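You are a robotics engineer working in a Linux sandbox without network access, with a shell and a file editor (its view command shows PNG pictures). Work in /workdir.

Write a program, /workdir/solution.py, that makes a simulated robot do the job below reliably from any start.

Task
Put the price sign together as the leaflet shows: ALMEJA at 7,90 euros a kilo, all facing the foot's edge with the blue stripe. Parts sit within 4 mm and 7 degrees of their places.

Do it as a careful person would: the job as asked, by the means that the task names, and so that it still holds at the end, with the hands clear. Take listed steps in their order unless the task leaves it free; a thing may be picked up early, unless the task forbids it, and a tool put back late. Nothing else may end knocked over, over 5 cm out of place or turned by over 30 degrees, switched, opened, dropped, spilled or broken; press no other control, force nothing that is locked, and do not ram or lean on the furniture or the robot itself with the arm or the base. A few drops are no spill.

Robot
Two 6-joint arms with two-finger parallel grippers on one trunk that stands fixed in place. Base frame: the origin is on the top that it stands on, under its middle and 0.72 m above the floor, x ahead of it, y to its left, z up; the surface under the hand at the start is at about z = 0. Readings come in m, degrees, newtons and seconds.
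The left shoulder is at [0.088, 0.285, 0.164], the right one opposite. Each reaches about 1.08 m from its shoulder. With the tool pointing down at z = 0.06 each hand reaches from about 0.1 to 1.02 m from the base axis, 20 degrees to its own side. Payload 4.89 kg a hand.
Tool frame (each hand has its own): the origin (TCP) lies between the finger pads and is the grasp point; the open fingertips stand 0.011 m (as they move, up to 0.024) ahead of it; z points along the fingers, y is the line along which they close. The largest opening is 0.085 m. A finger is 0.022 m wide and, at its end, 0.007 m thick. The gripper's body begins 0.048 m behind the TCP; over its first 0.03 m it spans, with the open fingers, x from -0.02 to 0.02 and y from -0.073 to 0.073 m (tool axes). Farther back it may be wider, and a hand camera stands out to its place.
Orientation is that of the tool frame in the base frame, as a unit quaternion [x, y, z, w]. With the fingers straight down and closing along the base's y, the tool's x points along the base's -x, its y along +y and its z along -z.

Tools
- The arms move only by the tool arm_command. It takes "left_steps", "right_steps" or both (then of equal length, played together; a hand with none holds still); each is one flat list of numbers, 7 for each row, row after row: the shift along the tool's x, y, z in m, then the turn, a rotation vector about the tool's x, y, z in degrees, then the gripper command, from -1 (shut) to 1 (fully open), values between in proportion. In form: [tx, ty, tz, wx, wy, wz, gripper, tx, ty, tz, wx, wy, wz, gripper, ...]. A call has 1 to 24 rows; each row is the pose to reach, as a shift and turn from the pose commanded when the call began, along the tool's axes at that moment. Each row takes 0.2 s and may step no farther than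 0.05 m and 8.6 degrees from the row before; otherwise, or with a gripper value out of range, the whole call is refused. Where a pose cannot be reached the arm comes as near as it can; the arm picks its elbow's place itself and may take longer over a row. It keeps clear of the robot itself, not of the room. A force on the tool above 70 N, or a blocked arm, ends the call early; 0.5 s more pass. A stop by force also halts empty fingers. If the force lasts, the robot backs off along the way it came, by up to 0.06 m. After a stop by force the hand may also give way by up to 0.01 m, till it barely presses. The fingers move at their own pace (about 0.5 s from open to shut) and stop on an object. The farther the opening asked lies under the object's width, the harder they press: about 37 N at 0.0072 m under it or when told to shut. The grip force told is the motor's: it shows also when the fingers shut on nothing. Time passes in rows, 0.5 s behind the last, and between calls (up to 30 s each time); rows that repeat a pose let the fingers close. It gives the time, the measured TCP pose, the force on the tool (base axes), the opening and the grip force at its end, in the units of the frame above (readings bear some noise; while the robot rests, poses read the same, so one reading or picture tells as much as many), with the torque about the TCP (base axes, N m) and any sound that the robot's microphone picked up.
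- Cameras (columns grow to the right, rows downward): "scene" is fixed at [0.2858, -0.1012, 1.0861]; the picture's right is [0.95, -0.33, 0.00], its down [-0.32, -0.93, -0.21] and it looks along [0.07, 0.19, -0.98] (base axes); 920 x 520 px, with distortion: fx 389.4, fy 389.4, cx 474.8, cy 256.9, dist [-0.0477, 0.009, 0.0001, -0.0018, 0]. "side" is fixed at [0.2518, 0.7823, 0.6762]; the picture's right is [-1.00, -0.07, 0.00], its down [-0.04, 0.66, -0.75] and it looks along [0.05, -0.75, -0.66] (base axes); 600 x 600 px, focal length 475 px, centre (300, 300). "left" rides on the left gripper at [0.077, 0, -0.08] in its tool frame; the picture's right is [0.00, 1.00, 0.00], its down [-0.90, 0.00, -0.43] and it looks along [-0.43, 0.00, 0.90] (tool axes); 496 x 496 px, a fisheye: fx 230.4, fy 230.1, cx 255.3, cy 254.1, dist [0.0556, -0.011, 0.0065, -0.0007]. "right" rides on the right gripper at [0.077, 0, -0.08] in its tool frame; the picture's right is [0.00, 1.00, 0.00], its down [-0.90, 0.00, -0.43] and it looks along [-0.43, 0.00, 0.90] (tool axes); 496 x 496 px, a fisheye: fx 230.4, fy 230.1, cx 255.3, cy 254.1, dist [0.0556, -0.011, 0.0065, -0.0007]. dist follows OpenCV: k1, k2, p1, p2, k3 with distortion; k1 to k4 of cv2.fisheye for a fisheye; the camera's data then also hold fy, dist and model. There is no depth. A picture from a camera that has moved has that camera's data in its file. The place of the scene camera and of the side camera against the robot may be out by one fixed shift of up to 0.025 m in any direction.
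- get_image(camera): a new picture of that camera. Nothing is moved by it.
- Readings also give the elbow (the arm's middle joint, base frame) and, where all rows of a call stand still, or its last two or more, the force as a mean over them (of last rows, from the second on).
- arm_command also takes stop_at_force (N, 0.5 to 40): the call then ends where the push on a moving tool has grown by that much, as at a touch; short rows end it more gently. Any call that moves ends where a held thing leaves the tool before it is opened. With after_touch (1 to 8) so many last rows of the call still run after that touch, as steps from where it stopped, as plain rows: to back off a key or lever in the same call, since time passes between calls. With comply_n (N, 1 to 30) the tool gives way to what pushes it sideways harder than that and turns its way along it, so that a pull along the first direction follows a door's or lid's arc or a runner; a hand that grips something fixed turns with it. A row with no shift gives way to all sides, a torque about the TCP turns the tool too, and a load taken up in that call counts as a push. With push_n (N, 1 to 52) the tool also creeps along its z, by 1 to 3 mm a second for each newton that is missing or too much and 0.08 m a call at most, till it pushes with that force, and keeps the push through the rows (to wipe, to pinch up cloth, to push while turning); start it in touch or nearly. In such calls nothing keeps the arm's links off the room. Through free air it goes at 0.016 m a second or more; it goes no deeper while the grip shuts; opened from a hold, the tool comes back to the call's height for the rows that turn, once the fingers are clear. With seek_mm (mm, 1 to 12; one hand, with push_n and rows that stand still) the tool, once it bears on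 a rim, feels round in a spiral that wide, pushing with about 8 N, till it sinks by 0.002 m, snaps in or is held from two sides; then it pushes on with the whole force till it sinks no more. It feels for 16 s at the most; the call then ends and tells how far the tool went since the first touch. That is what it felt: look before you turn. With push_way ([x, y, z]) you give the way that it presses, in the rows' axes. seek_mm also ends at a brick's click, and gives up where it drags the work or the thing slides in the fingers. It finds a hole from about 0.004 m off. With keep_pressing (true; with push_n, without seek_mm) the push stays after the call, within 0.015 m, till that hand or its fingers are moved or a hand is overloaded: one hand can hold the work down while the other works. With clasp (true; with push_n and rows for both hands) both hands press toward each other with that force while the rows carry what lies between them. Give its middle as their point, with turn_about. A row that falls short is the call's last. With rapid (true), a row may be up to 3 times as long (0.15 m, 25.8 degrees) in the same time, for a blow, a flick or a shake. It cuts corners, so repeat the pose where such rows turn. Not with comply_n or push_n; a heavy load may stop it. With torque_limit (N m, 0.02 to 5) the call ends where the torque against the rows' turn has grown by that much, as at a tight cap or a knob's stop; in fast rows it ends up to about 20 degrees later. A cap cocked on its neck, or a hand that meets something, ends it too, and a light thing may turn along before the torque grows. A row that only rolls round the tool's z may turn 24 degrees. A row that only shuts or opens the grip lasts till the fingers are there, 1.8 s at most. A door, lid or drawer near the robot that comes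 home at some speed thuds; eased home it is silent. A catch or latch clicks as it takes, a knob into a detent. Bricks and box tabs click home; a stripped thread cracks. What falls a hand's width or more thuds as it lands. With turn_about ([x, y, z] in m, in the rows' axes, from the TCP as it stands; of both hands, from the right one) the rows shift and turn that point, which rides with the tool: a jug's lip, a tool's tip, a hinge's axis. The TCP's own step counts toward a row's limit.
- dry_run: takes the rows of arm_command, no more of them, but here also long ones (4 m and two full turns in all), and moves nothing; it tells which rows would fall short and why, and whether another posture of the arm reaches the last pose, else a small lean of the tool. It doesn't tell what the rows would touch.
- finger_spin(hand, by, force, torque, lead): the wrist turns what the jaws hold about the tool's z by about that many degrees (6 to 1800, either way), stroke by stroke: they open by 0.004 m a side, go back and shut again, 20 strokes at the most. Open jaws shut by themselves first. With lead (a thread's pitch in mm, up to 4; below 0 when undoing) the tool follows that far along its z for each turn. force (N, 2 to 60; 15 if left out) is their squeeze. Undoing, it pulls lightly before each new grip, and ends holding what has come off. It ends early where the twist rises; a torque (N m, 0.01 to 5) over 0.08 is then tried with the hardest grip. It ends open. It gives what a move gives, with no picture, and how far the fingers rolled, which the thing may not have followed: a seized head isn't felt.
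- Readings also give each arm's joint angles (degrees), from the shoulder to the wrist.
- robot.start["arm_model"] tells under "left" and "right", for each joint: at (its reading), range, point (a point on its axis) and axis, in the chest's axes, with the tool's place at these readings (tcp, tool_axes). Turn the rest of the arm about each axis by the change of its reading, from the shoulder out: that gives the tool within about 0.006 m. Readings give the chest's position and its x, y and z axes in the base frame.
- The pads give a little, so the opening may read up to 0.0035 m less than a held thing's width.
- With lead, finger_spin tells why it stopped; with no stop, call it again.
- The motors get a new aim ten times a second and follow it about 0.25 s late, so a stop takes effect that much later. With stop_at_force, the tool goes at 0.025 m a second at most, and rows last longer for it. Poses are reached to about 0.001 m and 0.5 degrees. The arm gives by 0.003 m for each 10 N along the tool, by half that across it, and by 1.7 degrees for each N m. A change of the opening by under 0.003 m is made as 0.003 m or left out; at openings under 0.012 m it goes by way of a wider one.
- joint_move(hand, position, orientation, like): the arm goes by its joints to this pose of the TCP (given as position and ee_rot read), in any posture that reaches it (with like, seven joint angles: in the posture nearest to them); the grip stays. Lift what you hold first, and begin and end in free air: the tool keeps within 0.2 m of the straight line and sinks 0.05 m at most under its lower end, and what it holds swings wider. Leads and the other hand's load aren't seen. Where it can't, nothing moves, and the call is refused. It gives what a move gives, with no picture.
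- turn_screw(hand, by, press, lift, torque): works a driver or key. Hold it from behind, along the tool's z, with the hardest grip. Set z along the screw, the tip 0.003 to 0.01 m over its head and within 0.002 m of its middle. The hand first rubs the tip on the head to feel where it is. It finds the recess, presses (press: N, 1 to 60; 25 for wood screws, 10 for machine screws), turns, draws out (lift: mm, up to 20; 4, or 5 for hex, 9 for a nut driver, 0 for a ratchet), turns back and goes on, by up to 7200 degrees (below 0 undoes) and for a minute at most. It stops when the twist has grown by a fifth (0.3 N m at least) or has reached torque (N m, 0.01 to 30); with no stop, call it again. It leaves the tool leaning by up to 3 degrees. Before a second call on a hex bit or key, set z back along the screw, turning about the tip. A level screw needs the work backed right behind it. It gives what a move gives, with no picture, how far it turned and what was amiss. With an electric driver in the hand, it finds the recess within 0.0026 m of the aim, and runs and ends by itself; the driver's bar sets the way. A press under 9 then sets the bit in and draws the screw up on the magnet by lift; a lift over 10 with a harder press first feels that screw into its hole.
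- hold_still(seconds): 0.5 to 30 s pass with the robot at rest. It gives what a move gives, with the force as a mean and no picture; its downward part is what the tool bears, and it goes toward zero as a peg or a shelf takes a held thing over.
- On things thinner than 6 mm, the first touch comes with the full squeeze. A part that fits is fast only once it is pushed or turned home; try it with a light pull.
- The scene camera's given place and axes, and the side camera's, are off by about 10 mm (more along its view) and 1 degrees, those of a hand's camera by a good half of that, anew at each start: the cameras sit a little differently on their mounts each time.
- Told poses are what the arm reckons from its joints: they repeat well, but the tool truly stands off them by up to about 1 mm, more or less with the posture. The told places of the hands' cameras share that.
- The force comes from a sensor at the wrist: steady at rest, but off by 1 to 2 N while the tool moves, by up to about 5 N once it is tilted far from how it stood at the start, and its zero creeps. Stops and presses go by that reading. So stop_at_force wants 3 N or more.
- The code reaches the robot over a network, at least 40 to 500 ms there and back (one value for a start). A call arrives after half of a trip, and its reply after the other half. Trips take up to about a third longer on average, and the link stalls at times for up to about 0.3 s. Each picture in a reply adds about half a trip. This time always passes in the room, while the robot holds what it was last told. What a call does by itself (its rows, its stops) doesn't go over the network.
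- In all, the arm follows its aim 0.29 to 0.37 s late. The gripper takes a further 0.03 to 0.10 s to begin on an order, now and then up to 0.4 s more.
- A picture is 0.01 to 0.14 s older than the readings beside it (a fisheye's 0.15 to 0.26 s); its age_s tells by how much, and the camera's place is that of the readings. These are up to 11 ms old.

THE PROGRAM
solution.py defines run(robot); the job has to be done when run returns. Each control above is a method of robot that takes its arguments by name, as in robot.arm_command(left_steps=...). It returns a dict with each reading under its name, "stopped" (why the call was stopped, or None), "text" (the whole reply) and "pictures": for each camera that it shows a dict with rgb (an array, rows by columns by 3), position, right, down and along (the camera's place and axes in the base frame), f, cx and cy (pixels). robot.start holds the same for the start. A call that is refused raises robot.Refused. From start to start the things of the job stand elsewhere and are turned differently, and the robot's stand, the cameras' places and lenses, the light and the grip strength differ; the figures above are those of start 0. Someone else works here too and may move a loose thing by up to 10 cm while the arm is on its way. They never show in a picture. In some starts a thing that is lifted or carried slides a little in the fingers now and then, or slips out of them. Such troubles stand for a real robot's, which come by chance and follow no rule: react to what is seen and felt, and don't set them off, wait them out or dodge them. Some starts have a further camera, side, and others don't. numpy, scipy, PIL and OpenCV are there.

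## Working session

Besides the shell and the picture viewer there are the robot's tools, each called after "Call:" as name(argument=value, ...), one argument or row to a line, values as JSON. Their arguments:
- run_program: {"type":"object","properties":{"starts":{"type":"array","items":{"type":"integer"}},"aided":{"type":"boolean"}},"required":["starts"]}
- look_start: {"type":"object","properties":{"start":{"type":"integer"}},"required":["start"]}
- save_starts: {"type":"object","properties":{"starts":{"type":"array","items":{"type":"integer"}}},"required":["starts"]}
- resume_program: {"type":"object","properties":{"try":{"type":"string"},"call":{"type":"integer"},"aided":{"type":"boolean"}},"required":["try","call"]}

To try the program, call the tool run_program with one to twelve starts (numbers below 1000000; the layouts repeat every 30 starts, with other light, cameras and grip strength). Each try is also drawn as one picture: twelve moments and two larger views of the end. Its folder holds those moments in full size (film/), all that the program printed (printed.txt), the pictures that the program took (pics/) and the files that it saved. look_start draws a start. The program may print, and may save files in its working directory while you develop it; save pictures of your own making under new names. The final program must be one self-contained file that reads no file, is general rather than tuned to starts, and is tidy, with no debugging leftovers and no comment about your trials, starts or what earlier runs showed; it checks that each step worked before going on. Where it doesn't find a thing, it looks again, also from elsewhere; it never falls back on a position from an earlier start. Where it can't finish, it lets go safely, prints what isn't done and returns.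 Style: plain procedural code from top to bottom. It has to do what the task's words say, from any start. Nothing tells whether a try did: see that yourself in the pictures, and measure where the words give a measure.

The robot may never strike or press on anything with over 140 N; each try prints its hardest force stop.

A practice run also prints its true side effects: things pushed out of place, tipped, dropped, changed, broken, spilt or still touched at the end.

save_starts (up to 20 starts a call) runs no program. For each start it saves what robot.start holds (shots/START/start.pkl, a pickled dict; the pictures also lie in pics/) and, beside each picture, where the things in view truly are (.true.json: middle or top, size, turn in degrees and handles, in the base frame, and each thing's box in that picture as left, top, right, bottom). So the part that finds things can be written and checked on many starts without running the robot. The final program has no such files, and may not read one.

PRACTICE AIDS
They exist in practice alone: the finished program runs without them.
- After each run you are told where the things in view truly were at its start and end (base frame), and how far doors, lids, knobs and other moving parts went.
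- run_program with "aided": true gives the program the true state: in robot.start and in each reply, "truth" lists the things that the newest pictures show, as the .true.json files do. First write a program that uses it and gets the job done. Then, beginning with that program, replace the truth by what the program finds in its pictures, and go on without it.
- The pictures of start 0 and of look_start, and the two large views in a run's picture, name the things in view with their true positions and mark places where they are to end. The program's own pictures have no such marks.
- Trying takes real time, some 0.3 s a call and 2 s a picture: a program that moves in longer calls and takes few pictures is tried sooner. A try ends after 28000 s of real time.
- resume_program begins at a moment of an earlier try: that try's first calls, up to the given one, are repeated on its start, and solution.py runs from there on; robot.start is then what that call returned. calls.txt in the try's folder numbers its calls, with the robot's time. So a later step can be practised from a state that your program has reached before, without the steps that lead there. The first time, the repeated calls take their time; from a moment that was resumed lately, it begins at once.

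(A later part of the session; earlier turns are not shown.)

```bash
cd /workdir && ls && cat build.sh && wc -l src/*.py tmp/devtail.py
```

```text
all_truth.txt
bak
build.sh
dev.py
fake.py
fitdev.py
kin0.py
lib_cam.py
m1.py
m2.py
m3.py
m4.py
mv.py
pics
runs
s1.py
s10.py
s11.py
s12.py
s13.py
s14.py
s2.py
s3.py
s4.py
s5.py
s6.py
s7.py
s8.py
s9.py
sheet.py
shots
solution.py
src
start0
t1.py
tmp
cd /workdir; cat src/*.py tmp/devtail.py > solution.py; python -c "import solution"
  145 src/a_shapes.py
  130 src/b_arm.py
  230 src/c_move.py
  201 src/d_see.py
   97 src/e_find.py
   44 src/f_view.py
  121 src/g_plan.py
  185 src/h_survey.py
  279 src/i_do.py
   53 tmp/devtail.py
 1485 total
```

```bash
cd /workdir && cat src/a_shapes.py src/b_arm.py src/c_move.py
```

```text
"""Puts the price sign together: stem into the foot, holder onto the stem, the ALMEJA plate into
the holder's slot, and the tiles 7, 9, 0 and euro/kg into its pockets.

Every thing is modelled as a set of boxes, and is found by fitting the edges of that model to the
pictures of the two hand cameras. A part is picked with a grip that also suits its place, or else
handed over in the air. The free hand watches each insertion. A pose is a 4 x 4 matrix.
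"""
import itertools
from types import SimpleNamespace

import cv2
import numpy as np
from scipy.linalg import block_diag, eigh
from scipy.spatial.transform import Rotation

HANDS = ("left", "right")
OTHER = {"left": "right", "right": "left"}
UP = np.array([0.0, 0.0, 1.0])
inv = np.linalg.inv
norm = np.linalg.norm


# ---------------------------------------------------------------- poses

def pose(position=(0, 0, 0), axes=np.eye(3)):
    T = np.eye(4)
    T[:3, :3], T[:3, 3] = axes, position
    return T


def shift(x=0.0, y=0.0, z=0.0):
    return pose((x, y, z))


def turn(axis, degrees):
    return pose(axes=Rotation.from_euler(axis, degrees, degrees=True).as_matrix())


def from_twist(twist):
    """The pose for a shift (m) and a rotation vector (rad)."""
    return pose(twist[:3], Rotation.from_rotvec(twist[3:]).as_matrix())


def to_twist(T):
    return np.r_[T[:3, 3], Rotation.from_matrix(T[:3, :3]).as_rotvec()]


def apply(T, points):
    return points @ T[:3, :3].T + T[:3, 3]


def apart(A, B):
    """How far two poses differ, in m and in degrees."""
    twist = to_twist(inv(A) @ B)
    return norm(twist[:3]), np.degrees(norm(twist[3:]))


def unit(v):
    return v / np.maximum(norm(v, axis=-1, keepdims=True), 1e-12)


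def grid(*axes):
    return np.array(list(itertools.product(*axes)), float)


# ---------------------------------------------------------------- the things
# A thing's frame: the origin under its middle, x along it, z up, its front toward -y.

def box(length, depth, z0, z1, x=0.0, y=0.0):
    """A box given in mm, as its lowest and its highest corner in m."""
    return np.array([[x - length / 2, y - depth / 2, z0], [x + length / 2, y + depth / 2, z1]]) / 1000


def sleeve(length, depth, wall, z0, z1, x=0.0, y=0.0):
    """The four walls round a hole of this length and depth."""
    return ([box(length + 2 * wall, wall, z0, z1, x, y + s * (depth + wall) / 2) for s in (-1, 1)]
            + [box(wall, depth, z0, z1, x + s * (length + wall) / 2, y) for s in (-1, 1)])


POCKETS_X = (-67.5, -22.5, 22.5, 67.5)
TILE_SLEEVES = grid((-37, 37), (-85, 0, 85))
PLATE_SLEEVES = grid((0,), (10, 95))
STRIPE = box(160, 14, 12.4, 12.5, y=-46.5)

# The shapes as they look.
SHAPES = {
    "foot": [box(169.6, 114.4, 0, 11.8)] + sleeve(27, 15, 2.7, 11.8, 40.3, y=7.3),
    "stem": [box(24, 12, 0, 105)],
    "holder": ([box(182, 48, 24, 29.6), box(174.6, 12.8, 29.6, 73.6, y=16.7)]
               + sleeve(27.2, 15, 2.6, 0, 24, y=7.3) + sleeve(153.4, 9.2, 1.6, 29.6, 41.4, y=-17)
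               + [wall for x in POCKETS_X for wall in sleeve(33.6, 9.4, 1.7, 73.6, 86, x, 16.7)]),
    "plate": [box(170, 6, 11.5, 46), box(150, 6, 0, 11.5)],
    "tile": [box(41, 6, 13, 65), box(30, 6, 0, 13)],
    "tile block": ([box(140, 220, 0, 12)]
                   + [wall for x, y in TILE_SLEEVES for wall in sleeve(33.6, 9.4, 1.7, 12, 22, x, y)]),
    "plate block": ([box(200, 250, 0, 10), box(21, 10, 10, 40, y=-85)]
                    + [wall for x, y in PLATE_SLEEVES for wall in sleeve(153.4, 8.4, 1.6, 10, 20, x, y)]),
    "leaflet": [box(420, 2, 0, 297)],
}

# The shapes to keep clear of, with their holes filled.
BULKS = dict(SHAPES, **{
    "foot": [box(170, 115, 0, 12), box(32.4, 20.4, 12, 40.3, y=7.3)],
    "holder": SHAPES["holder"][:2] + [box(32.4, 20.2, 0, 24, y=7.3), box(156.6, 12.4, 29.6, 41.4, y=-17),
                                      box(172, 12.8, 73.6, 86, y=16.7)],
    "tile block": [box(140, 220, 0, 12)] + [box(37, 13, 12, 22, x, y) for x, y in TILE_SLEEVES],
    "plate block": SHAPES["plate block"][:2] + [box(157, 12, 10, 20, x, y) for x, y in PLATE_SLEEVES],
    "leaflet": [box(430, 170, -10, 305, y=80)],
})

# The steps of the leaflet: the part, what takes it, its pose there, and how deep it goes in (m).
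STEPS = {
    "stem": ("foot", shift(0, 0.0073, 0.012), 0.028),
    "holder": ("stem", shift(0, -0.0073, 0.081), 0.024),
    "ALMEJA plate": ("holder", shift(0, -0.017, 0.030), 0.012),
    **{f"{glyph} tile": ("holder", shift(x / 1000, 0.0167, 0.074), 0.012)
       for glyph, x in zip(("7", "9", "0", "kg"), POCKETS_X)},
}


def kind_of(name):
    return name if name in SHAPES else name.split()[-1]


BOUNDS = {kind: (np.min(boxes, axis=(0, 1)), np.max(boxes, axis=(0, 1))) for kind, boxes in SHAPES.items()}


def middle_of(name):
    return sum(BOUNDS[kind_of(name)]) / 2


def extent_of(name):
    low, high = BOUNDS[kind_of(name)]
    return high - low


def box_distance(boxes, points):
    """The signed distance of each point from the nearest box."""
    best = np.full(points.shape[:-1], np.inf)
    for low, high in boxes:
        out = np.abs(points - (low + high) / 2) - (high - low) / 2
        x, y, z = out[..., 0], out[..., 1], out[..., 2]
        outside = np.sqrt(np.maximum(x, 0) ** 2 + np.maximum(y, 0) ** 2 + np.maximum(z, 0) ** 2)
        best = np.minimum(best, outside + np.minimum(np.maximum(np.maximum(x, y), z), 0))
    return best


# ---------------------------------------------------------------- the robot
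# The left arm is the mirror image of the right one. Bodies are sets of balls: rows of x, y, z, radius.

MIRROR = {"left": np.diag([1.0, -1, 1, 1]), "right": np.eye(4)}
SHOULDER = np.array([0.06, -0.42, 0.164])
UPPER_ARM, FOREARM, WRIST_OFFSET, WRIST_LINK, TOOL_LENGTH = 0.425, 0.392, 0.134, 0.100, 0.242
JOINT_LOW = np.radians([-120, -85, 12, -55, 22, -168])
JOINT_HIGH = np.radians([120, 100, 158, 262, 158, 168])
FULL_OPENING = 0.085
CAMERA_ON_TOOL = pose((0.077, 0, -0.08), np.array([[0, 1, 0], [-0.9023, 0, -0.431], [-0.431, 0, 0.9023]]).T)
TOOL_DOWN = turn("y", 180)


def arm_frames(q):
    """Of the right arm: the sideways direction, the elbow, the three wrist points and the tool's pose."""
    ahead, side = np.array([np.cos(q[0]), np.sin(q[0]), 0]), np.array([-np.sin(q[0]), np.cos(q[0]), 0])
    upper, fore, wrist = (np.sin(a) * ahead + np.cos(a) * UP for a in (q[1], q[1] + q[2], q[1] + q[2] - q[3]))
    link = np.cross(side, wrist)
    elbow = SHOULDER + UPPER_ARM * upper
    first = elbow + FOREARM * fore
    second = first + WRIST_OFFSET * side
    third = second + WRIST_LINK * link
    z = np.cos(q[4]) * side - np.sin(q[4]) * wrist
    x = -np.cos(q[5]) * link - np.sin(q[5]) * np.cross(z, link)
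    return side, elbow, first, second, third, pose(third + TOOL_LENGTH * z, np.c_[x, np.cross(z, x), z])


def tool_at(hand, q):
    return MIRROR[hand] @ arm_frames(q)[-1] @ MIRROR[hand]


def joints_for(hand, tool):
    """The joint angles that give this tool pose, or None if it is out of reach."""
    T = MIRROR[hand] @ tool @ MIRROR[hand]
    x, z = T[:3, 0], T[:3, 2]
    third = T[:3, 3] - TOOL_LENGTH * z - SHOULDER
    radius = np.hypot(third[0], third[1])
    if radius < WRIST_OFFSET + 0.03:
        return None
    swing = np.arctan2(third[1], third[0]) - np.arcsin(WRIST_OFFSET / radius)
    ahead, side = np.array([np.cos(swing), np.sin(swing), 0]), np.array([-np.sin(swing), np.cos(swing), 0])
    pitch = np.arctan2(-z @ ahead, -z[2])
    link = np.cos(pitch) * ahead - np.sin(pitch) * UP
    first = third - WRIST_LINK * link
    out, high = first @ ahead, first[2]
    bend = np.arccos(np.clip((out ** 2 + high ** 2 - UPPER_ARM ** 2 - FOREARM ** 2) / (2 * UPPER_ARM * FOREARM), -1, 1))
    lift = np.arctan2(out, high) - np.arctan2(FOREARM * np.sin(bend), UPPER_ARM + FOREARM * np.cos(bend))
    q = np.array([swing, lift, bend, lift + bend - pitch, np.arccos(np.clip(z @ side, -1, 1)),
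                  np.arctan2(np.cross(x, link) @ z, -link @ x)])
    return q if np.all((q > JOINT_LOW) & (q < JOINT_HIGH)) else None


def strain(q):
    """A cost for a posture that is near a joint's limit, or has the wrist over on the other arm's side."""
    margins = np.minimum(q - JOINT_LOW, JOINT_HIGH - q)
    return np.maximum(0.3 - margins, 0).sum() + 2 * max(arm_frames(q)[4][1], 0)


def rod(start, end, radius, count):
    return np.c_[np.linspace(start, end, count), np.full(count, radius)]


def moved(T, balls):
    return np.c_[apply(T, balls[:, :3]), balls[:, 3]]


def arm_balls(hand, q):
    """The arm from its shoulder to its flange."""
    side, elbow, first, second, third, tool = arm_frames(q)
    link, z = (third - second) / WRIST_LINK, tool[:3, 2]
    return moved(MIRROR[hand], np.vstack([
        rod(SHOULDER + 0.05 * side, SHOULDER + 0.165 * side, 0.062, 5),
        rod(SHOULDER + 0.138 * side, elbow + 0.138 * side, 0.056, 11),
        rod(elbow - 0.005 * side, elbow + 0.165 * side, 0.064, 5),
        rod(elbow + 0.007 * side, first + 0.007 * side, 0.047, 11),
        rod(first - 0.02 * side, second, 0.047, 6),
        rod(second - 0.03 * link, third, 0.047, 5),
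        rod(third - 0.03 * z, third + 0.085 * z, 0.045, 5)]))


SHOULDER_END, UPPER_ARM_END, FOREARM_END, ARM_END = 6, 16, 32, 48      # rows of arm_balls
BASE_BALLS = {hand: moved(MIRROR[hand], np.vstack([rod(SHOULDER * [1, 1, 0], SHOULDER * [1, 1, 0.3], 0.078, 2),
                                                   rod(SHOULDER * [1, 1, 0.6], SHOULDER * [1, 1, 1.15], 0.066, 3)]))
              for hand in HANDS}
MAST_BALLS = np.vstack([rod((0, 0, 0), (0.005, 0, 0.1), 0.056, 4), rod((-0.02, 0, 0.14), (-0.12, 0, 0.9), 0.05, 16)])


def fingertip(opening):
    """How far the fingertips stand ahead of the TCP at this opening."""
    return np.sqrt(0.057 ** 2 - (opening / 2 - 0.0052) ** 2) - 0.0323


def gripper_balls(opening):
    """The gripper with its camera, in the tool's frame. The pads come first and the body last."""
    y, tip = opening / 2, fingertip(opening)
    spread = opening / FULL_OPENING
    knuckle = (0.055 + 0.010 * spread ** 0.7, -0.060 - 0.025 * spread)
    pad = np.c_[grid(np.linspace(-0.008, 0.008, 4), [y + 0.0035], tip - np.linspace(0.003, 0.034, 6)), np.full(24, 0.0035)]
    finger = np.vstack([rod((x, y + 0.007, tip - 0.012), (x, y + 0.007, tip - 0.036), 0.0065, 4) for x in (-0.003, 0.003)]
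                       + [rod((x, y + 0.010, tip - 0.046), (x, 0.014, -0.075), 0.009, 5) for x in (-0.0105, 0.0105)]
                       + [rod((x, y + 0.023, tip - 0.049), (x, *knuckle), 0.010, 5) for x in (-0.006, 0.006)])
    body = np.vstack([rod((0, -0.008, -0.068), (0, 0.008, -0.068), 0.021, 2),
                      rod((0, -0.028, -0.085), (0, 0.028, -0.085), 0.022, 3),
                      rod((0, 0, -0.118), (0, 0, -0.16), 0.041, 3),
                      rod((-0.042, 0, -0.096), (-0.042, 0, -0.108), 0.023, 2),
                      rod((0.045, 0, -0.115), (0.065, 0, -0.104), 0.012, 2),
                      [[0.083, 0, -0.094, 0.024]]])
    return np.vstack([pad, pad * [1, -1, 1, 1], finger, finger * [1, -1, 1, 1], body])


PAD_BALLS, BODY_BALLS = 48, 13


def part_balls(name):
    """Balls that fill a part, in its own frame."""
    balls = []
    for low, high in BULKS[kind_of(name)]:
        radius = np.min(high - low) / 2
        points = grid(*(np.unique(np.linspace(a + radius, b - radius, int((b - a) / 0.014) + 2).round(5))
                        for a, b in zip(low, high)))
        balls.append(np.c_[points, np.full(len(points), radius)])
    return np.vstack(balls)


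def ball_gaps(a, b):
    """The gap from each of the balls a (..., 4) to the nearest of the balls b (n, 4)."""
    squared = (a[..., :3] ** 2).sum(-1)[..., None] + (b[:, :3] ** 2).sum(-1) - 2 * a[..., :3] @ b[:, :3].T
    return (np.sqrt(np.maximum(squared, 0)) - b[:, 3]).min(-1) - a[..., 3]


# ---------------------------------------------------------------- moving
# The cell holds what is known: the robot's readings, where the things are, and what each hand holds.

class Trouble(Exception):
    """A step did not work as planned."""


class Lost(Trouble):
    """A thing is not where it was thought to be."""


def new_cell(robot):
    cell = SimpleNamespace(
        robot=robot, tool={}, joints={}, width={},      # the readings of each hand
        grip=dict.fromkeys(HANDS, FULL_OPENING),        # the opening asked of each hand
        mount=dict.fromkeys(HANDS, np.eye(4)),          # how each camera sits off its told place
        held={}, held_width={},                         # a hand's part with its pose in the tool's frame; its width
        things={},                                      # the pose of each thing
        seated=set(), faced=set(),                      # parts in their places; parts whose front is known
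        overview=[], failures=0, random=np.random.default_rng(0))
    take_readings(cell, robot.start)
    return cell


def take_readings(cell, reply):
    for hand in HANDS:
        cell.tool[hand] = pose(reply[f"{hand}_position"], Rotation.from_quat(reply[f"{hand}_ee_rot"]).as_matrix())
        cell.joints[hand] = np.radians(np.delete(reply[f"{hand}_joint angles"], 2))
        cell.width[hand] = max(reply[f"{hand}_gripper_width"], 0.0)
    for hand, (name, in_tool) in cell.held.items():
        cell.things[name] = cell.tool[hand] @ in_tool
    return reply


def play(cell, hand, path, **options):
    """Takes the tool through these poses, a row each. Tells whether a call was stopped early."""
    for first in range(0, len(path), 24):
        rows = []
        for T in path[first:first + 24]:
            twist = to_twist(inv(cell.tool[hand]) @ T)
            rows += [*twist[:3], *np.degrees(twist[3:]), 2 * cell.grip[hand] / FULL_OPENING - 1]
        reply = take_readings(cell, cell.robot.arm_command(**{f"{hand}_steps": [float(v) for v in rows]}, **options))
        for holder, (name, _) in list(cell.held.items()):
            if cell.width[holder] < cell.held_width[holder] - 0.004:
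                del cell.held[holder]
                raise Lost(f"the {name} slipped out of the {holder} hand")
        if reply["stopped"]:
            return True
    return False


def line(start, end, fractions):
    twist = to_twist(inv(start) @ end)
    return [start @ from_twist(twist * fraction) for fraction in fractions]


def eased(rows):
    """Fractions of a way that starts and ends softly, and at its fastest would take so many rows."""
    count = max(2, int(np.ceil(rows * np.pi / 2)))
    return (1 - np.cos(np.pi * np.arange(1, count + 1) / count)) / 2


def glide(cell, hand, goal, step=0.02):
    """A straight move through free air."""
    distance, angle = apart(cell.tool[hand], goal)
    if play(cell, hand, line(cell.tool[hand], goal, eased(max(distance / step, angle / 5))) + [goal]):
        raise Trouble(f"the {hand} hand was stopped on its way")


def feel(cell, hand, goal, step, force):
    """A slow straight move that ends at a touch. Returns how far short of the goal it ended."""
    count = int(apart(cell.tool[hand], goal)[0] / step) + 1
    play(cell, hand, line(cell.tool[hand], goal, np.arange(1, count + 1) / count), stop_at_force=force)
    return apart(cell.tool[hand], goal)[0]


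def set_grip(cell, hand, opening):
    cell.grip[hand] = min(opening, FULL_OPENING)
    play(cell, hand, [cell.tool[hand]] * 3)


def thing_gaps(things, balls):
    """The gap from each ball to the table or the nearest of these things. Wide gaps count as 5 cm."""
    gaps = np.minimum(balls[..., 2] - balls[..., 3], 0.05)
    for name, T in things.items():
        boxes, points = BULKS[kind_of(name)], apply(inv(T), balls[..., :3])
        near = box_distance([(np.min(boxes, axis=(0, 1)), np.max(boxes, axis=(0, 1)))], points) - balls[..., 3] < gaps
        if near.any():
            gaps[near] = np.minimum(gaps[near], box_distance(boxes, points[near]) - balls[near][:, 3])
    return gaps


def hand_balls(cell, hand):
    """The gripper and what it holds, in the tool's frame."""
    balls = gripper_balls(cell.width[hand])
    if hand in cell.held:
        name, in_tool = cell.held[hand]
        balls = np.vstack([balls, moved(in_tool, part_balls(name))])
    return balls


def body_balls(hand, q, carried):
    return np.vstack([arm_balls(hand, q), moved(tool_at(hand, q), carried)])


def without(things, *names):
    return {name: T for name, T in things.items() if name not in names}


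def arm_gaps(hand, configurations, carried, things, other_arm):
    """For each configuration, each ball's gap to the things, the table and the rest of the robot."""
    balls = np.array([body_balls(hand, q, carried) for q in configurations])
    gaps = np.minimum(thing_gaps(things, balls), ball_gaps(balls, np.vstack([MAST_BALLS, BASE_BALLS[OTHER[hand]], other_arm])))
    for row, own in zip(gaps, balls):
        near_end = np.vstack([own[:UPPER_ARM_END], BASE_BALLS[hand]])
        row[FOREARM_END:] = np.minimum(row[FOREARM_END:], ball_gaps(own[FOREARM_END:], near_end))
        row[ARM_END:] = np.minimum(row[ARM_END:], ball_gaps(own[ARM_END:], own[UPPER_ARM_END:FOREARM_END]))
    # The shoulder only swings in a level plane, so it needs less room than the rest.
    gaps[:, :SHOULDER_END] += 0.017
    return gaps


def resting(cell):
    """The things that no hand holds."""
    return without(cell.things, *(name for name, _ in cell.held.values()))


def gaps_now(cell, hand, configurations):
    """Each ball's gap in these configurations, as things stand."""
    other = OTHER[hand]
    return arm_gaps(hand, configurations, hand_balls(cell, hand), resting(cell),
                    body_balls(other, cell.joints[other], hand_balls(cell, other)))


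def rows_between(hand, start, end):
    """How many rows it takes at full pace to go from one configuration straight to another."""
    tools = [tool_at(hand, q) for q in np.linspace(start, end, 9)]
    return 8 * max(max(distance / 0.042, angle / 7.5) for distance, angle in map(apart, tools, tools[1:]))


PARKS = [np.radians([swing, -10, 100, 90, 90, 0]) for swing in (-20, -55, -90)]


def find_route(cell, hand, goal):
    """The corners of a free way in joint space from here to the goal configuration, or None."""
    start = cell.joints[hand]
    needed = np.minimum(0.02, gaps_now(cell, hand, [start, goal]).min(0) - 0.002)

    def free(a, b):
        way = np.linspace(a, b, 4 + 2 * int(rows_between(hand, a, b)))
        return all(np.all(gaps_now(cell, hand, way[k::4]) > needed) for k in (2, 0, 1, 3))

    def raised(q, height):
        T = tool_at(hand, q)
        higher = joints_for(hand, shift(z=height - T[2, 3]) @ T) if T[2, 3] < height - 0.01 else None
        return [] if higher is None else [higher]

    near = apart(tool_at(hand, start), tool_at(hand, goal))[0] < 0.1
    for height in [0] * int(near) + [0.2, 0.28, 0.36]:
        corners = [start, *raised(start, height), *raised(goal, height), goal]
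        if all(map(free, corners, corners[1:])):
            return corners

    # Grow a tree of ways from either end, till both reach the same configuration.
    vias = [via for q in (start, goal) for height in (0.2, 0.3, 0.4) for via in raised(q, height)] + PARKS
    vias += [centre + cell.random.normal(0, spread, 6) for spread in np.linspace(0.15, 0.7, 50)
             for centre in (start, goal, (start + goal) / 2)]
    trees = [[start]], [[goal]]
    for via in np.clip(vias, JOINT_LOW + 0.02, JOINT_HIGH - 0.02):
        x, _, z = tool_at(hand, via)[:3, 3]
        if x > 0.05 and z < 0.65 and np.all(gaps_now(cell, hand, [via]) > needed):
            ways = []
            for tree in trees:
                nearest = sorted(tree, key=lambda way: norm(way[-1] - via) + 0.4 * len(way))[:2]
                ways += itertools.islice((way + [via] for way in nearest if free(way[-1], via)), 1)
                tree += [way for way in ways[-1:] if way[0] is tree[0][0]]
            if len(ways) == 2:
                return ways[0] + ways[1][-2::-1]
    return None


def follow(cell, hand, corners):
    """Takes the arm along a route."""
    path = [tool_at(hand, a + (b - a) * fraction) for a, b in zip(corners, corners[1:])
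            for fraction in eased(rows_between(hand, a, b))]
    stopped = play(cell, hand, path + path[-1:] * 2)
    distance, angle = apart(cell.tool[hand], path[-1])
    if stopped or distance > 0.006 or angle > 3:
        raise Trouble(f"the {hand} hand did not arrive")


def try_travel(cell, hand, goal):
    """Takes the tool to this pose, round whatever is in the way. Tells whether there is a way."""
    q = joints_for(hand, goal)
    if q is not None and np.abs(q - cell.joints[hand]).max() < 0.004:
        return True
    route = None if q is None else find_route(cell, hand, q)
    if route is not None:
        follow(cell, hand, route)
    return route is not None


def travel(cell, hand, goal):
    if not try_travel(cell, hand, goal):
        raise Trouble(f"there is no free way for the {hand} hand")


def make_room(cell, hand, goals):
    """Parks the other arm if it is in the way of this hand at one of these poses."""
    other, carried = OTHER[hand], hand_balls(cell, hand)
    configurations = [q for q in (joints_for(hand, T) for T in goals) if q is not None]
    needed = np.vstack([body_balls(hand, q, carried) for q in configurations + [cell.joints[hand]]])
    for q in [cell.joints[other]] + PARKS:
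        if ball_gaps(needed, body_balls(other, q, hand_balls(cell, other))).min() > 0.03:
            return travel(cell, other, tool_at(other, q))
    park(cell, other)


def park(cell, hand):
    travel(cell, hand, tool_at(hand, PARKS[0]))


def go_to(cell, hand, goal, then=()):
    """Travels to a pose, with the other arm out of the way there and at the poses that are to follow."""
    make_room(cell, hand, [goal, *then])
    if not try_travel(cell, hand, goal):
        park(cell, OTHER[hand])
        travel(cell, hand, goal)
```

```bash
cd /workdir && cat src/d_see.py src/e_find.py src/f_view.py
```

```text
# ---------------------------------------------------------------- seeing

def ramp(x, zero, one):
    return np.clip((x - zero) / (one - zero), 0, 1)


def colour_maps(rgb):
    """How well each pixel matches each colour, from 0 to 1. The table's brown gives the white balance."""
    smooth = cv2.GaussianBlur(rgb.astype(np.float32), (0, 0), 0.6)
    r, g, b = np.log(smooth + 8).transpose(2, 0, 1)
    warm, purple, bright = r - b, r + b - 2 * g, smooth.max(2)
    brown = (np.abs(warm - 0.45) < 0.2) & (np.abs(purple) < 0.15) & (bright > 70)
    if brown.sum() > 5000:
        warm, purple = warm - np.median(warm[brown]) + 0.43, purple - np.median(purple[brown]) + 0.03
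    plain = ramp(np.abs(purple), 0.3, 0.18)
    return {"table": plain * ramp(warm, 0.2, 0.34) * ramp(bright, 40, 60),
            "grey": plain * ramp(np.abs(warm), 0.34, 0.2) * ramp(bright, 50, 80),
            "black": ramp(bright, 130, 85) * ramp(np.abs(warm), 0.4, 0.22),
            "blue": ramp(purple, 0.12, 0.4) * ramp(warm, -0.15, -0.4),
            "red": ramp(purple, 0.25, 0.55) * ramp(warm, 0.3, 0.6),
            "yellow": ramp(purple, -0.15, -0.4) * ramp(warm, 0.3, 0.6)}


def colour_of(name):
    special = {"holder": "blue", "kg tile": "red", "yellow plate": "yellow"}
    return special.get(name, "black" if kind_of(name) == "tile" else "grey")


def look(cell, hand, at_held=True):
    """Takes a picture with this hand's camera. Its slack is how far the arm stood off its told pose.
    Held parts that are not looked at count as part of the robot."""
    picture = cell.robot.get_image(camera=hand)["pictures"][hand]
    axes = Rotation.from_matrix(np.c_[picture["right"], picture["down"], picture["along"]]).as_matrix()
    robot = [body_balls(h, cell.joints[h], gripper_balls(cell.width[h]) if at_held else hand_balls(cell, h)) for h in HANDS]
    return SimpleNamespace(
        hand=hand, lens=picture, told=pose(picture["position"], axes), slack=np.eye(4),
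        image=cv2.GaussianBlur(np.sqrt(255 * picture["rgb"].astype(np.float32)), (0, 0), 0.5),
        colours=colour_maps(picture["rgb"]), robot=np.vstack([*robot, *BASE_BALLS.values(), MAST_BALLS]))


def camera_of(cell, view):
    return view.told @ cell.mount[view.hand] @ view.slack


def project(lens, points):
    """The pixels of points given in the frame of a fisheye camera."""
    radius = np.maximum(np.hypot(points[..., 0], points[..., 1]), 1e-9)
    angle = np.arctan2(radius, points[..., 2])
    scale = angle * np.polyval([*lens["dist"][::-1], 1], angle ** 2) / radius
    return points[..., :2] * scale[..., None] * [lens["f"], lens["fy"]] + [lens["cx"], lens["cy"]]


def sample(image, pixels):
    """The image's values at these pixels (..., 2)."""
    flat = pixels.reshape(-1, 2).astype(np.float32)
    rows = np.resize(flat, (len(flat) // 1024 + 1, 1024, 2))
    values = cv2.remap(image, rows, None, cv2.INTER_LINEAR).reshape(-1, *image.shape[2:])
    return values[:len(flat)].reshape(pixels.shape[:-1] + image.shape[2:])


def rays_hit(boxes, origin, targets, beyond=False):
    """Which rays from the origin meet one of the boxes before their targets, or also beyond them."""
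    way = (targets - origin).astype(np.float32)
    way[np.abs(way) < 1e-9] = 1e-9
    corners = (np.array(boxes) + [[2e-5], [-2e-5]] - origin).astype(np.float32)
    enter, leave = 0, np.inf if beyond else 1 - 3e-4 / norm(way, axis=1)[:, None]
    for axis in range(3):
        a, b = corners[:, 0, axis] / way[:, axis, None], corners[:, 1, axis] / way[:, axis, None]
        enter, leave = np.maximum(enter, np.minimum(a, b)), np.minimum(leave, np.maximum(a, b))
    return (enter < leave).any(1)


def in_sight(camera, points, robot, things):
    """Which points lie within a camera's picture and behind neither these robot balls nor these things."""
    eye = camera[:3, 3]
    rays, distances = unit(points - eye), norm(points - eye, axis=1)
    seen = rays @ camera[:3, 2] > np.cos(0.94)
    ranges = norm(robot[:, :3] - eye, axis=1)
    sines = (robot[:, 3] + 0.0015) / ranges
    directions = unit(robot[:, :3] - eye)
    near = (sines < 1) & (directions @ camera[:3, 2] > -0.3)
    behind = ((rays[seen] @ directions[near].T > np.sqrt(1 - sines[near] ** 2))
              & (distances[seen, None] > (ranges - robot[:, 3])[near]))
    seen[seen] = ~behind.any(1)
    for name, T in things.items():
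        to_middle, size = apply(T, middle_of(name)) - eye, norm(extent_of(name)) / 2
        along = np.clip(rays @ to_middle, 0, distances)
        close = seen & (norm(rays * along[:, None] - to_middle, axis=1) < size)
        if close.any():
            seen[close] = ~rays_hit(SHAPES[kind_of(name)], apply(inv(T), eye), apply(inv(T), points[close]))
    return seen


def edge_points(boxes, painted=()):
    """Points along the creases of a shape and round its painted patches, with their edges' directions."""
    rows = []
    for index, (low, high) in enumerate([*boxes, *painted]):
        for axis in np.nonzero(high - low > 0.0025)[0]:
            count = int(np.ceil((high - low)[axis] / 0.002))
            along, u, v = np.roll(np.eye(3), -axis, axis=0)
            for a, b in grid((0, 1), (0, 1)):
                points = low + (high - low) * (a * u + b * v + np.outer((np.arange(count) + 0.5) / count, along))
                filled = sum(box_distance(boxes, points + 1e-5 * (i * u + j * v)) < 0 for i, j in grid((-1, 1), (-1, 1)))
                keep = filled % 2 == 1 if index < len(boxes) else filled == 0
                rows += [[*point, *along] for point in points[keep]]
    return np.array(rows)


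EDGES = {kind: edge_points(boxes, [STRIPE] if kind == "foot" else []) for kind, boxes in SHAPES.items()}


def visible_edges(cell, view, name, things):
    """The edge points of a thing that a view shows, the way across each, and whether it is on the outline.
    On the outline, the way across leads out of the thing."""
    camera, T, boxes = camera_of(cell, view), things[name], SHAPES[kind_of(name)]
    eye = apply(inv(T), camera[:3, 3])
    pixel = norm(eye - middle_of(name)) / view.lens["f"]
    edges = EDGES[kind_of(name)][::max(1, int(4 * pixel / 0.002), len(EDGES[kind_of(name)]) // 700)]
    edges = edges[in_sight(camera, apply(T, edges[:, :3]), view.robot, things)]
    points, across = edges[:, :3], unit(np.cross(edges[:, 3:], edges[:, :3] - eye))
    ahead, back = (rays_hit(boxes, eye, points + side * 1.5 * pixel * across, beyond=True) for side in (1, -1))
    return points, edges[:, 3:], across * np.where(ahead, -1, 1)[:, None], ahead != back


def edge_evidence(cell, view, name, T, edges, blur):
    """Searches the picture across each edge point. Returns the offsets (pixels) and the strengths of the
    edges found there, and how each point's offset changes with twists of the thing and of the camera."""
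    points, along, across, outline = edges
    to_camera = inv(camera_of(cell, view)) @ T
    R, local = to_camera[:3, :3], apply(to_camera, points)
    pixels = project(view.lens, local)
    slopes = np.stack([project(view.lens, local + 1e-6 * step) - pixels for step in np.eye(3)], axis=2) * 1e6
    tangent = unit(np.einsum("nij,nj->ni", slopes, along @ R.T))
    normal = tangent[:, ::-1] * [-1, 1]
    normal *= np.sign(np.einsum("ni,nij,nj->n", normal, slopes, across @ R.T))[:, None]
    pull = np.einsum("ni,nij->nj", normal, slopes)
    by_thing = np.c_[pull @ R, np.cross(points - middle_of(name), pull @ R)]
    by_camera = -np.c_[pull, np.cross(local, pull)]

    step = max(0.5, blur / 6)
    offsets = step * np.arange(-np.ceil(2.5 * blur / step) - 4, np.ceil(2.5 * blur / step) + 5)
    lines = pixels[:, None] + offsets[:, None] * normal[:, None]
    profile = sum(sample(view.image, lines + side * tangent[:, None]) for side in (-1.2, 0, 1.2)) / 3
    contrast = norm(profile[:, 4:-2] - profile[:, 2:-4], axis=2)
    before, here, after = contrast[:, :-2], contrast[:, 1:-1], contrast[:, 2:]
    found = offsets[4:-4] + step / 2 * (before - after) / np.minimum(before - 2 * here + after, -1e-6)
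    strength = ((here >= before) & (here > after)) * ramp(here, 2.5, 16)
    own = sample(view.colours[colour_of(name)], lines)
    colour_step = outline[:, None] * np.maximum(own[:, :-8] + own[:, 1:-7] - own[:, 7:-1] - own[:, 8:], 0) / 2
    strength *= np.maximum(colour_step, min(0.5, 0.4 / blur ** 2))
    return np.where(strength > 0, found, 0), strength, by_thing, by_camera


def leeway(shift_mm, tilt_degrees, height_mm=None, yaw_degrees=None):
    """How far off a pose may be: level shift, tilt, height and yaw (standard deviations)."""
    height_mm = shift_mm if height_mm is None else height_mm
    yaw_degrees = tilt_degrees if yaw_degrees is None else yaw_degrees
    return np.r_[np.array([shift_mm, shift_mm, height_mm]) / 1000, np.radians([tilt_degrees, tilt_degrees, yaw_degrees])]


def fit(cell, views, things, leeways, blurs, slack=None, mounts=None):
    """Moves the things named in leeways till their edges match the views, searching from the first blur
    (pixels) down to the last. Given a leeway, the views' slacks and the cameras' mounts are fitted too."""
    blocks = {name: k for k, name in enumerate([*leeways, *HANDS, *range(len(views))])}
    information = np.zeros((len(blocks), 6, 6))
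    for name, k in blocks.items():
        spread = leeways.get(name, mounts if name in HANDS else slack)
        axes = np.kron(np.eye(2), things[name][:3, :3]) if name in leeways else np.eye(6)
        information[k] = axes.T @ np.diag(np.full(6, 1e16) if spread is None else spread ** -2.0) @ axes
    prior = block_diag(*information)
    total = np.zeros((len(blocks), 6))
    if slack is not None:
        total[len(blocks) - len(views):] = [to_twist(view.slack) for view in views]

    for blur in blurs:
        terms = []
        for (index, view), name in itertools.product(enumerate(views), leeways):
            edges = visible_edges(cell, view, name, things)
            if len(edges[0]) > 5:
                found, strength, by_thing, by_camera = edge_evidence(cell, view, name, things[name], edges, blur)
                columns = (6 * np.array([blocks[name], blocks[view.hand], blocks[index]])[:, None] + np.arange(6)).ravel()
                terms.append((found, strength, np.c_[by_thing, by_camera, by_camera], columns))
        change = np.zeros(total.size)
        for _ in range(5):
            matrix, vector = prior.copy(), -prior @ total.ravel()
            for found, strength, slopes, columns in terms:
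                chances = strength * np.exp(-0.5 * ((found - (slopes @ change[columns])[:, None]) / blur) ** 2)
                weights = 0.25 / blur ** 2 / (chances.sum(1) + 0.08)
                matrix[np.ix_(columns, columns)] += slopes.T @ (slopes * (weights * chances.sum(1))[:, None])
                vector[columns] += slopes.T @ (weights * (chances * found).sum(1))
            change = np.linalg.solve(matrix, vector)
        total += change.reshape(-1, 6)
        for name, twist in zip(blocks, change.reshape(-1, 6)):
            if name in leeways:
                things[name] = things[name] @ pose(middle_of(name)) @ from_twist(twist) @ pose(-middle_of(name))
            elif name in HANDS:
                cell.mount[name] = cell.mount[name] @ from_twist(twist)
            else:
                views[name].slack = views[name].slack @ from_twist(twist)


# ---------------------------------------------------------------- finding things

MAP_STEP = 0.005
MAP_X, MAP_Y = np.arange(-0.05, 0.85, MAP_STEP), np.arange(-0.85, 0.85, MAP_STEP)
COARSE, FINE = (6, 4, 2.5, 1.5, 1), (1.5, 1, 0.7, 0.5)
SLACK = leeway(0.4, 0.06)
MOUNTS = leeway(6, 0.6)
ON_TABLE = leeway(30, 0.01, 0.3, 10)
LOOSE = leeway(15, 15)

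# The ways in which a thing may rest.
RESTS = {"foot": [np.eye(4)], "tile block": [np.eye(4)], "plate block": [np.eye(4)], "leaflet": [turn("x", -30)],
         "stem": [turn("x", 90), turn("y", 90), np.eye(4)],
         "holder": [turn("x", roll) for roll in range(0, 360, 30)],
         "plate": [turn("x", roll) for roll in (-90, 90, 0)],
         "tile": [turn("x", roll) for roll in (-90, 90, -45, 45)]}
FLAT = ("foot", "tile block", "plate block")


def colours_at(cell, view, colour, points):
    return sample(view.colours[colour], project(view.lens, apply(inv(camera_of(cell, view)), points)))


def top_view(cell, views, colour, height, things):
    """A map of the level at this height: 1 where the views show the colour, -1 where they show bare table."""
    points = grid(MAP_X, MAP_Y, [height])
    free = thing_gaps(things, np.c_[points, np.zeros(len(points))]) > 0
    evidence, count = np.zeros(len(points)), np.zeros(len(points))
    for view in views:
        camera = camera_of(cell, view)
        seen = free & (norm(points - camera[:3, 3], axis=1) < 0.65)
        seen[seen] = in_sight(camera, points[seen], view.robot, things)
        evidence[seen] += colours_at(cell, view, colour, points[seen]) - colours_at(cell, view, "table", points[seen])
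        count[seen] += 1
    return (evidence / (count + 0.3)).reshape(len(MAP_X), -1).astype(np.float32)


def guesses(cell, views, name, things, each):
    """Rough poses of a thing: for each way to rest, the best matches of its footprint with the top view."""
    kind = kind_of(name)
    level = top_view(cell, views, colour_of(name), {"holder": 0.035, "tile": 0.014}.get(kind, 0.006), things)
    found = []
    for rest in RESTS[kind]:
        corners = apply(rest, np.vstack([grid(*zip(*corner_pair)) for corner_pair in SHAPES[kind]]))
        low, high = corners.min(0), corners.max(0)
        half, centred = (high - low)[:2] / 2, shift(*-(low + high)[:2] / 2, -low[2]) @ rest
        reach = np.arange(-1 - int((norm(half) + 0.02) / MAP_STEP), 2 + int((norm(half) + 0.02) / MAP_STEP)) * MAP_STEP
        yaws, matches = np.arange(0, 180, 5), []
        for yaw in yaws:
            beyond = (np.abs(grid(reach, reach) @ turn("z", yaw)[:2, :2]) - half).max(1).reshape(len(reach), -1)
            inside, ring = beyond < 0, (beyond > 0.002) & (beyond < 0.016)
            matches.append(cv2.filter2D(level, -1, inside / inside.sum() - ring / ring.sum(), borderType=cv2.BORDER_CONSTANT))
        best = np.max(matches, axis=0)
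        for _ in range(each):
            i, j = np.unravel_index(best.argmax(), best.shape)
            yaw = yaws[np.argmax([match[i, j] for match in matches])]
            found += [(best[i, j], shift(MAP_X[i], MAP_Y[j]) @ turn("z", yaw + half_turn) @ centred) for half_turn in (0, 180)]
            best[max(i - 6, 0):i + 7, max(j - 6, 0):j + 7] = -2
    found.sort(key=lambda guess: -guess[0])
    return [T for match, T in found if match > 0.5 * found[0][0]]


def agreement(cell, views, name, things):
    """How well the views bear out a thing's pose, from 0 to 1, by its edges and by the colour within its outline:
    on the whole, and for the direction in which it is borne out least. Also how many edge points are in sight."""
    supported, possible, colours = np.zeros((3, 3)), np.zeros((3, 3)), [[0.0]]
    for view in views:
        points, _, across, outline = edges = visible_edges(cell, view, name, things)
        if len(points) > 5:
            found, strength, by_thing, _ = edge_evidence(cell, view, name, things[name], edges, 1.0)
            ways = unit(by_thing[:, :3])
            supported += ways.T * (strength * np.exp(-0.5 * found ** 2)).max(1) @ ways
            possible += ways.T * np.where(outline, 1, 0.4) @ ways
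            colours.append(colours_at(cell, view, colour_of(name), apply(things[name], points - 0.0025 * across))[outline])
    mirrors_the_table = name == "stem"
    colour = 1 if mirrors_the_table else ramp(np.concatenate(colours).mean(), 0.1, 0.6)
    whole = np.trace(supported) / (np.trace(possible) + 12)
    least = eigh(supported + 3 * whole * np.eye(3), possible + 3 * np.eye(3))[0][0]
    return SimpleNamespace(whole=colour * whole, least=colour * least, points=np.trace(possible))


def best_views(cell, views, name, things, count):
    """The views that show most of a thing."""
    return sorted(views, key=lambda view: -len(visible_edges(cell, view, name, things)[0]))[:count]


def best_fit(cell, views, name, things, poses, spread, blurs):
    """Fits a thing from each of these poses. Returns the best agreement and its pose."""
    results = [(0.0, None)]
    for T in poses:
        trial = {**things, name: T}
        near = best_views(cell, views, name, trial, 4)
        fit(cell, near, trial, {name: spread}, blurs)
        results.append((agreement(cell, near, name, trial).whole, trial[name]))
    return max(results, key=lambda result: result[0])


# ---------------------------------------------------------------- looking round

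# Tool poses whose camera has the origin in the upper middle of its picture, clear of the fingers.
VIEWPOINTS = np.array([turn("z", azimuth) @ turn("x", -90 - elevation) @ shift(z=-distance) @ turn("z", roll)
                       @ turn("x", -aim) @ inv(CAMERA_ON_TOOL)
                       for azimuth, elevation, distance, roll, aim
                       in grid(range(0, 360, 20), (20, 35, 50, 65, 80), (0.16, 0.2, 0.25, 0.31), (0, -45, 45, -90, 90, 180), (0, 22))])
VIEWPOINTS = VIEWPOINTS[VIEWPOINTS[:, 2, 2] < -0.35]


def look_at(cell, hand, name, target, sides, distance=0.16, other_way=()):
    """Takes a picture of a thing round the target point, from a free place as near as can be to one of these
    sides and this distance. The hand stays clear of the other one, also at the poses of other_way."""
    tools = shift(*target) @ VIEWPOINTS
    eyes = (tools @ CAMERA_ON_TOOL)[:, :3, 3] - target
    costs = (np.arccos(np.clip(unit(eyes) @ unit(np.array(sides)).T, -1, 1)).min(1)
             + 5 * np.abs(norm(eyes, axis=1) - distance) + 0.4 * (1 + tools[:, 2, 2]))
    reachable = [(cost + 0.15 * np.abs(q - cell.joints[hand]).max() + strain(q), T, q)
                 for cost, T in zip(costs, tools) if (q := joints_for(hand, T)) is not None]
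    points = apply(cell.things[name], EDGES[kind_of(name)][:, :3])
    points = points[np.argsort(norm(points - target, axis=1))[:len(points) // 2:3]]
    other = OTHER[hand]
    configurations = [cell.joints[other]] + [q for T in other_way if (q := joints_for(other, T)) is not None]
    other_arm = np.vstack([body_balls(other, q, hand_balls(cell, other)) for q in configurations])
    choices = []
    for cost, T, q in sorted(reachable, key=lambda choice: choice[0]):
        if len(choices) < 40 and arm_gaps(hand, [q], hand_balls(cell, hand), resting(cell), other_arm).min() > 0.022:
            robot = np.vstack([other_arm, body_balls(hand, q, hand_balls(cell, hand)), MAST_BALLS])
            choices.append((cost - 2.5 * in_sight(T @ CAMERA_ON_TOOL, points, robot, resting(cell)).mean(), T))
    for _, T in sorted(choices, key=lambda choice: choice[0])[:24:3]:
        if try_travel(cell, hand, T):
            break
    return look(cell, hand)


def from_side(T, *direction):
    """A direction that is given in a thing's frame."""
    return T[:3, :3] @ unit(np.array(direction, float))


def centre_of(cell, name):
    return apply(cell.things[name], middle_of(name))
```

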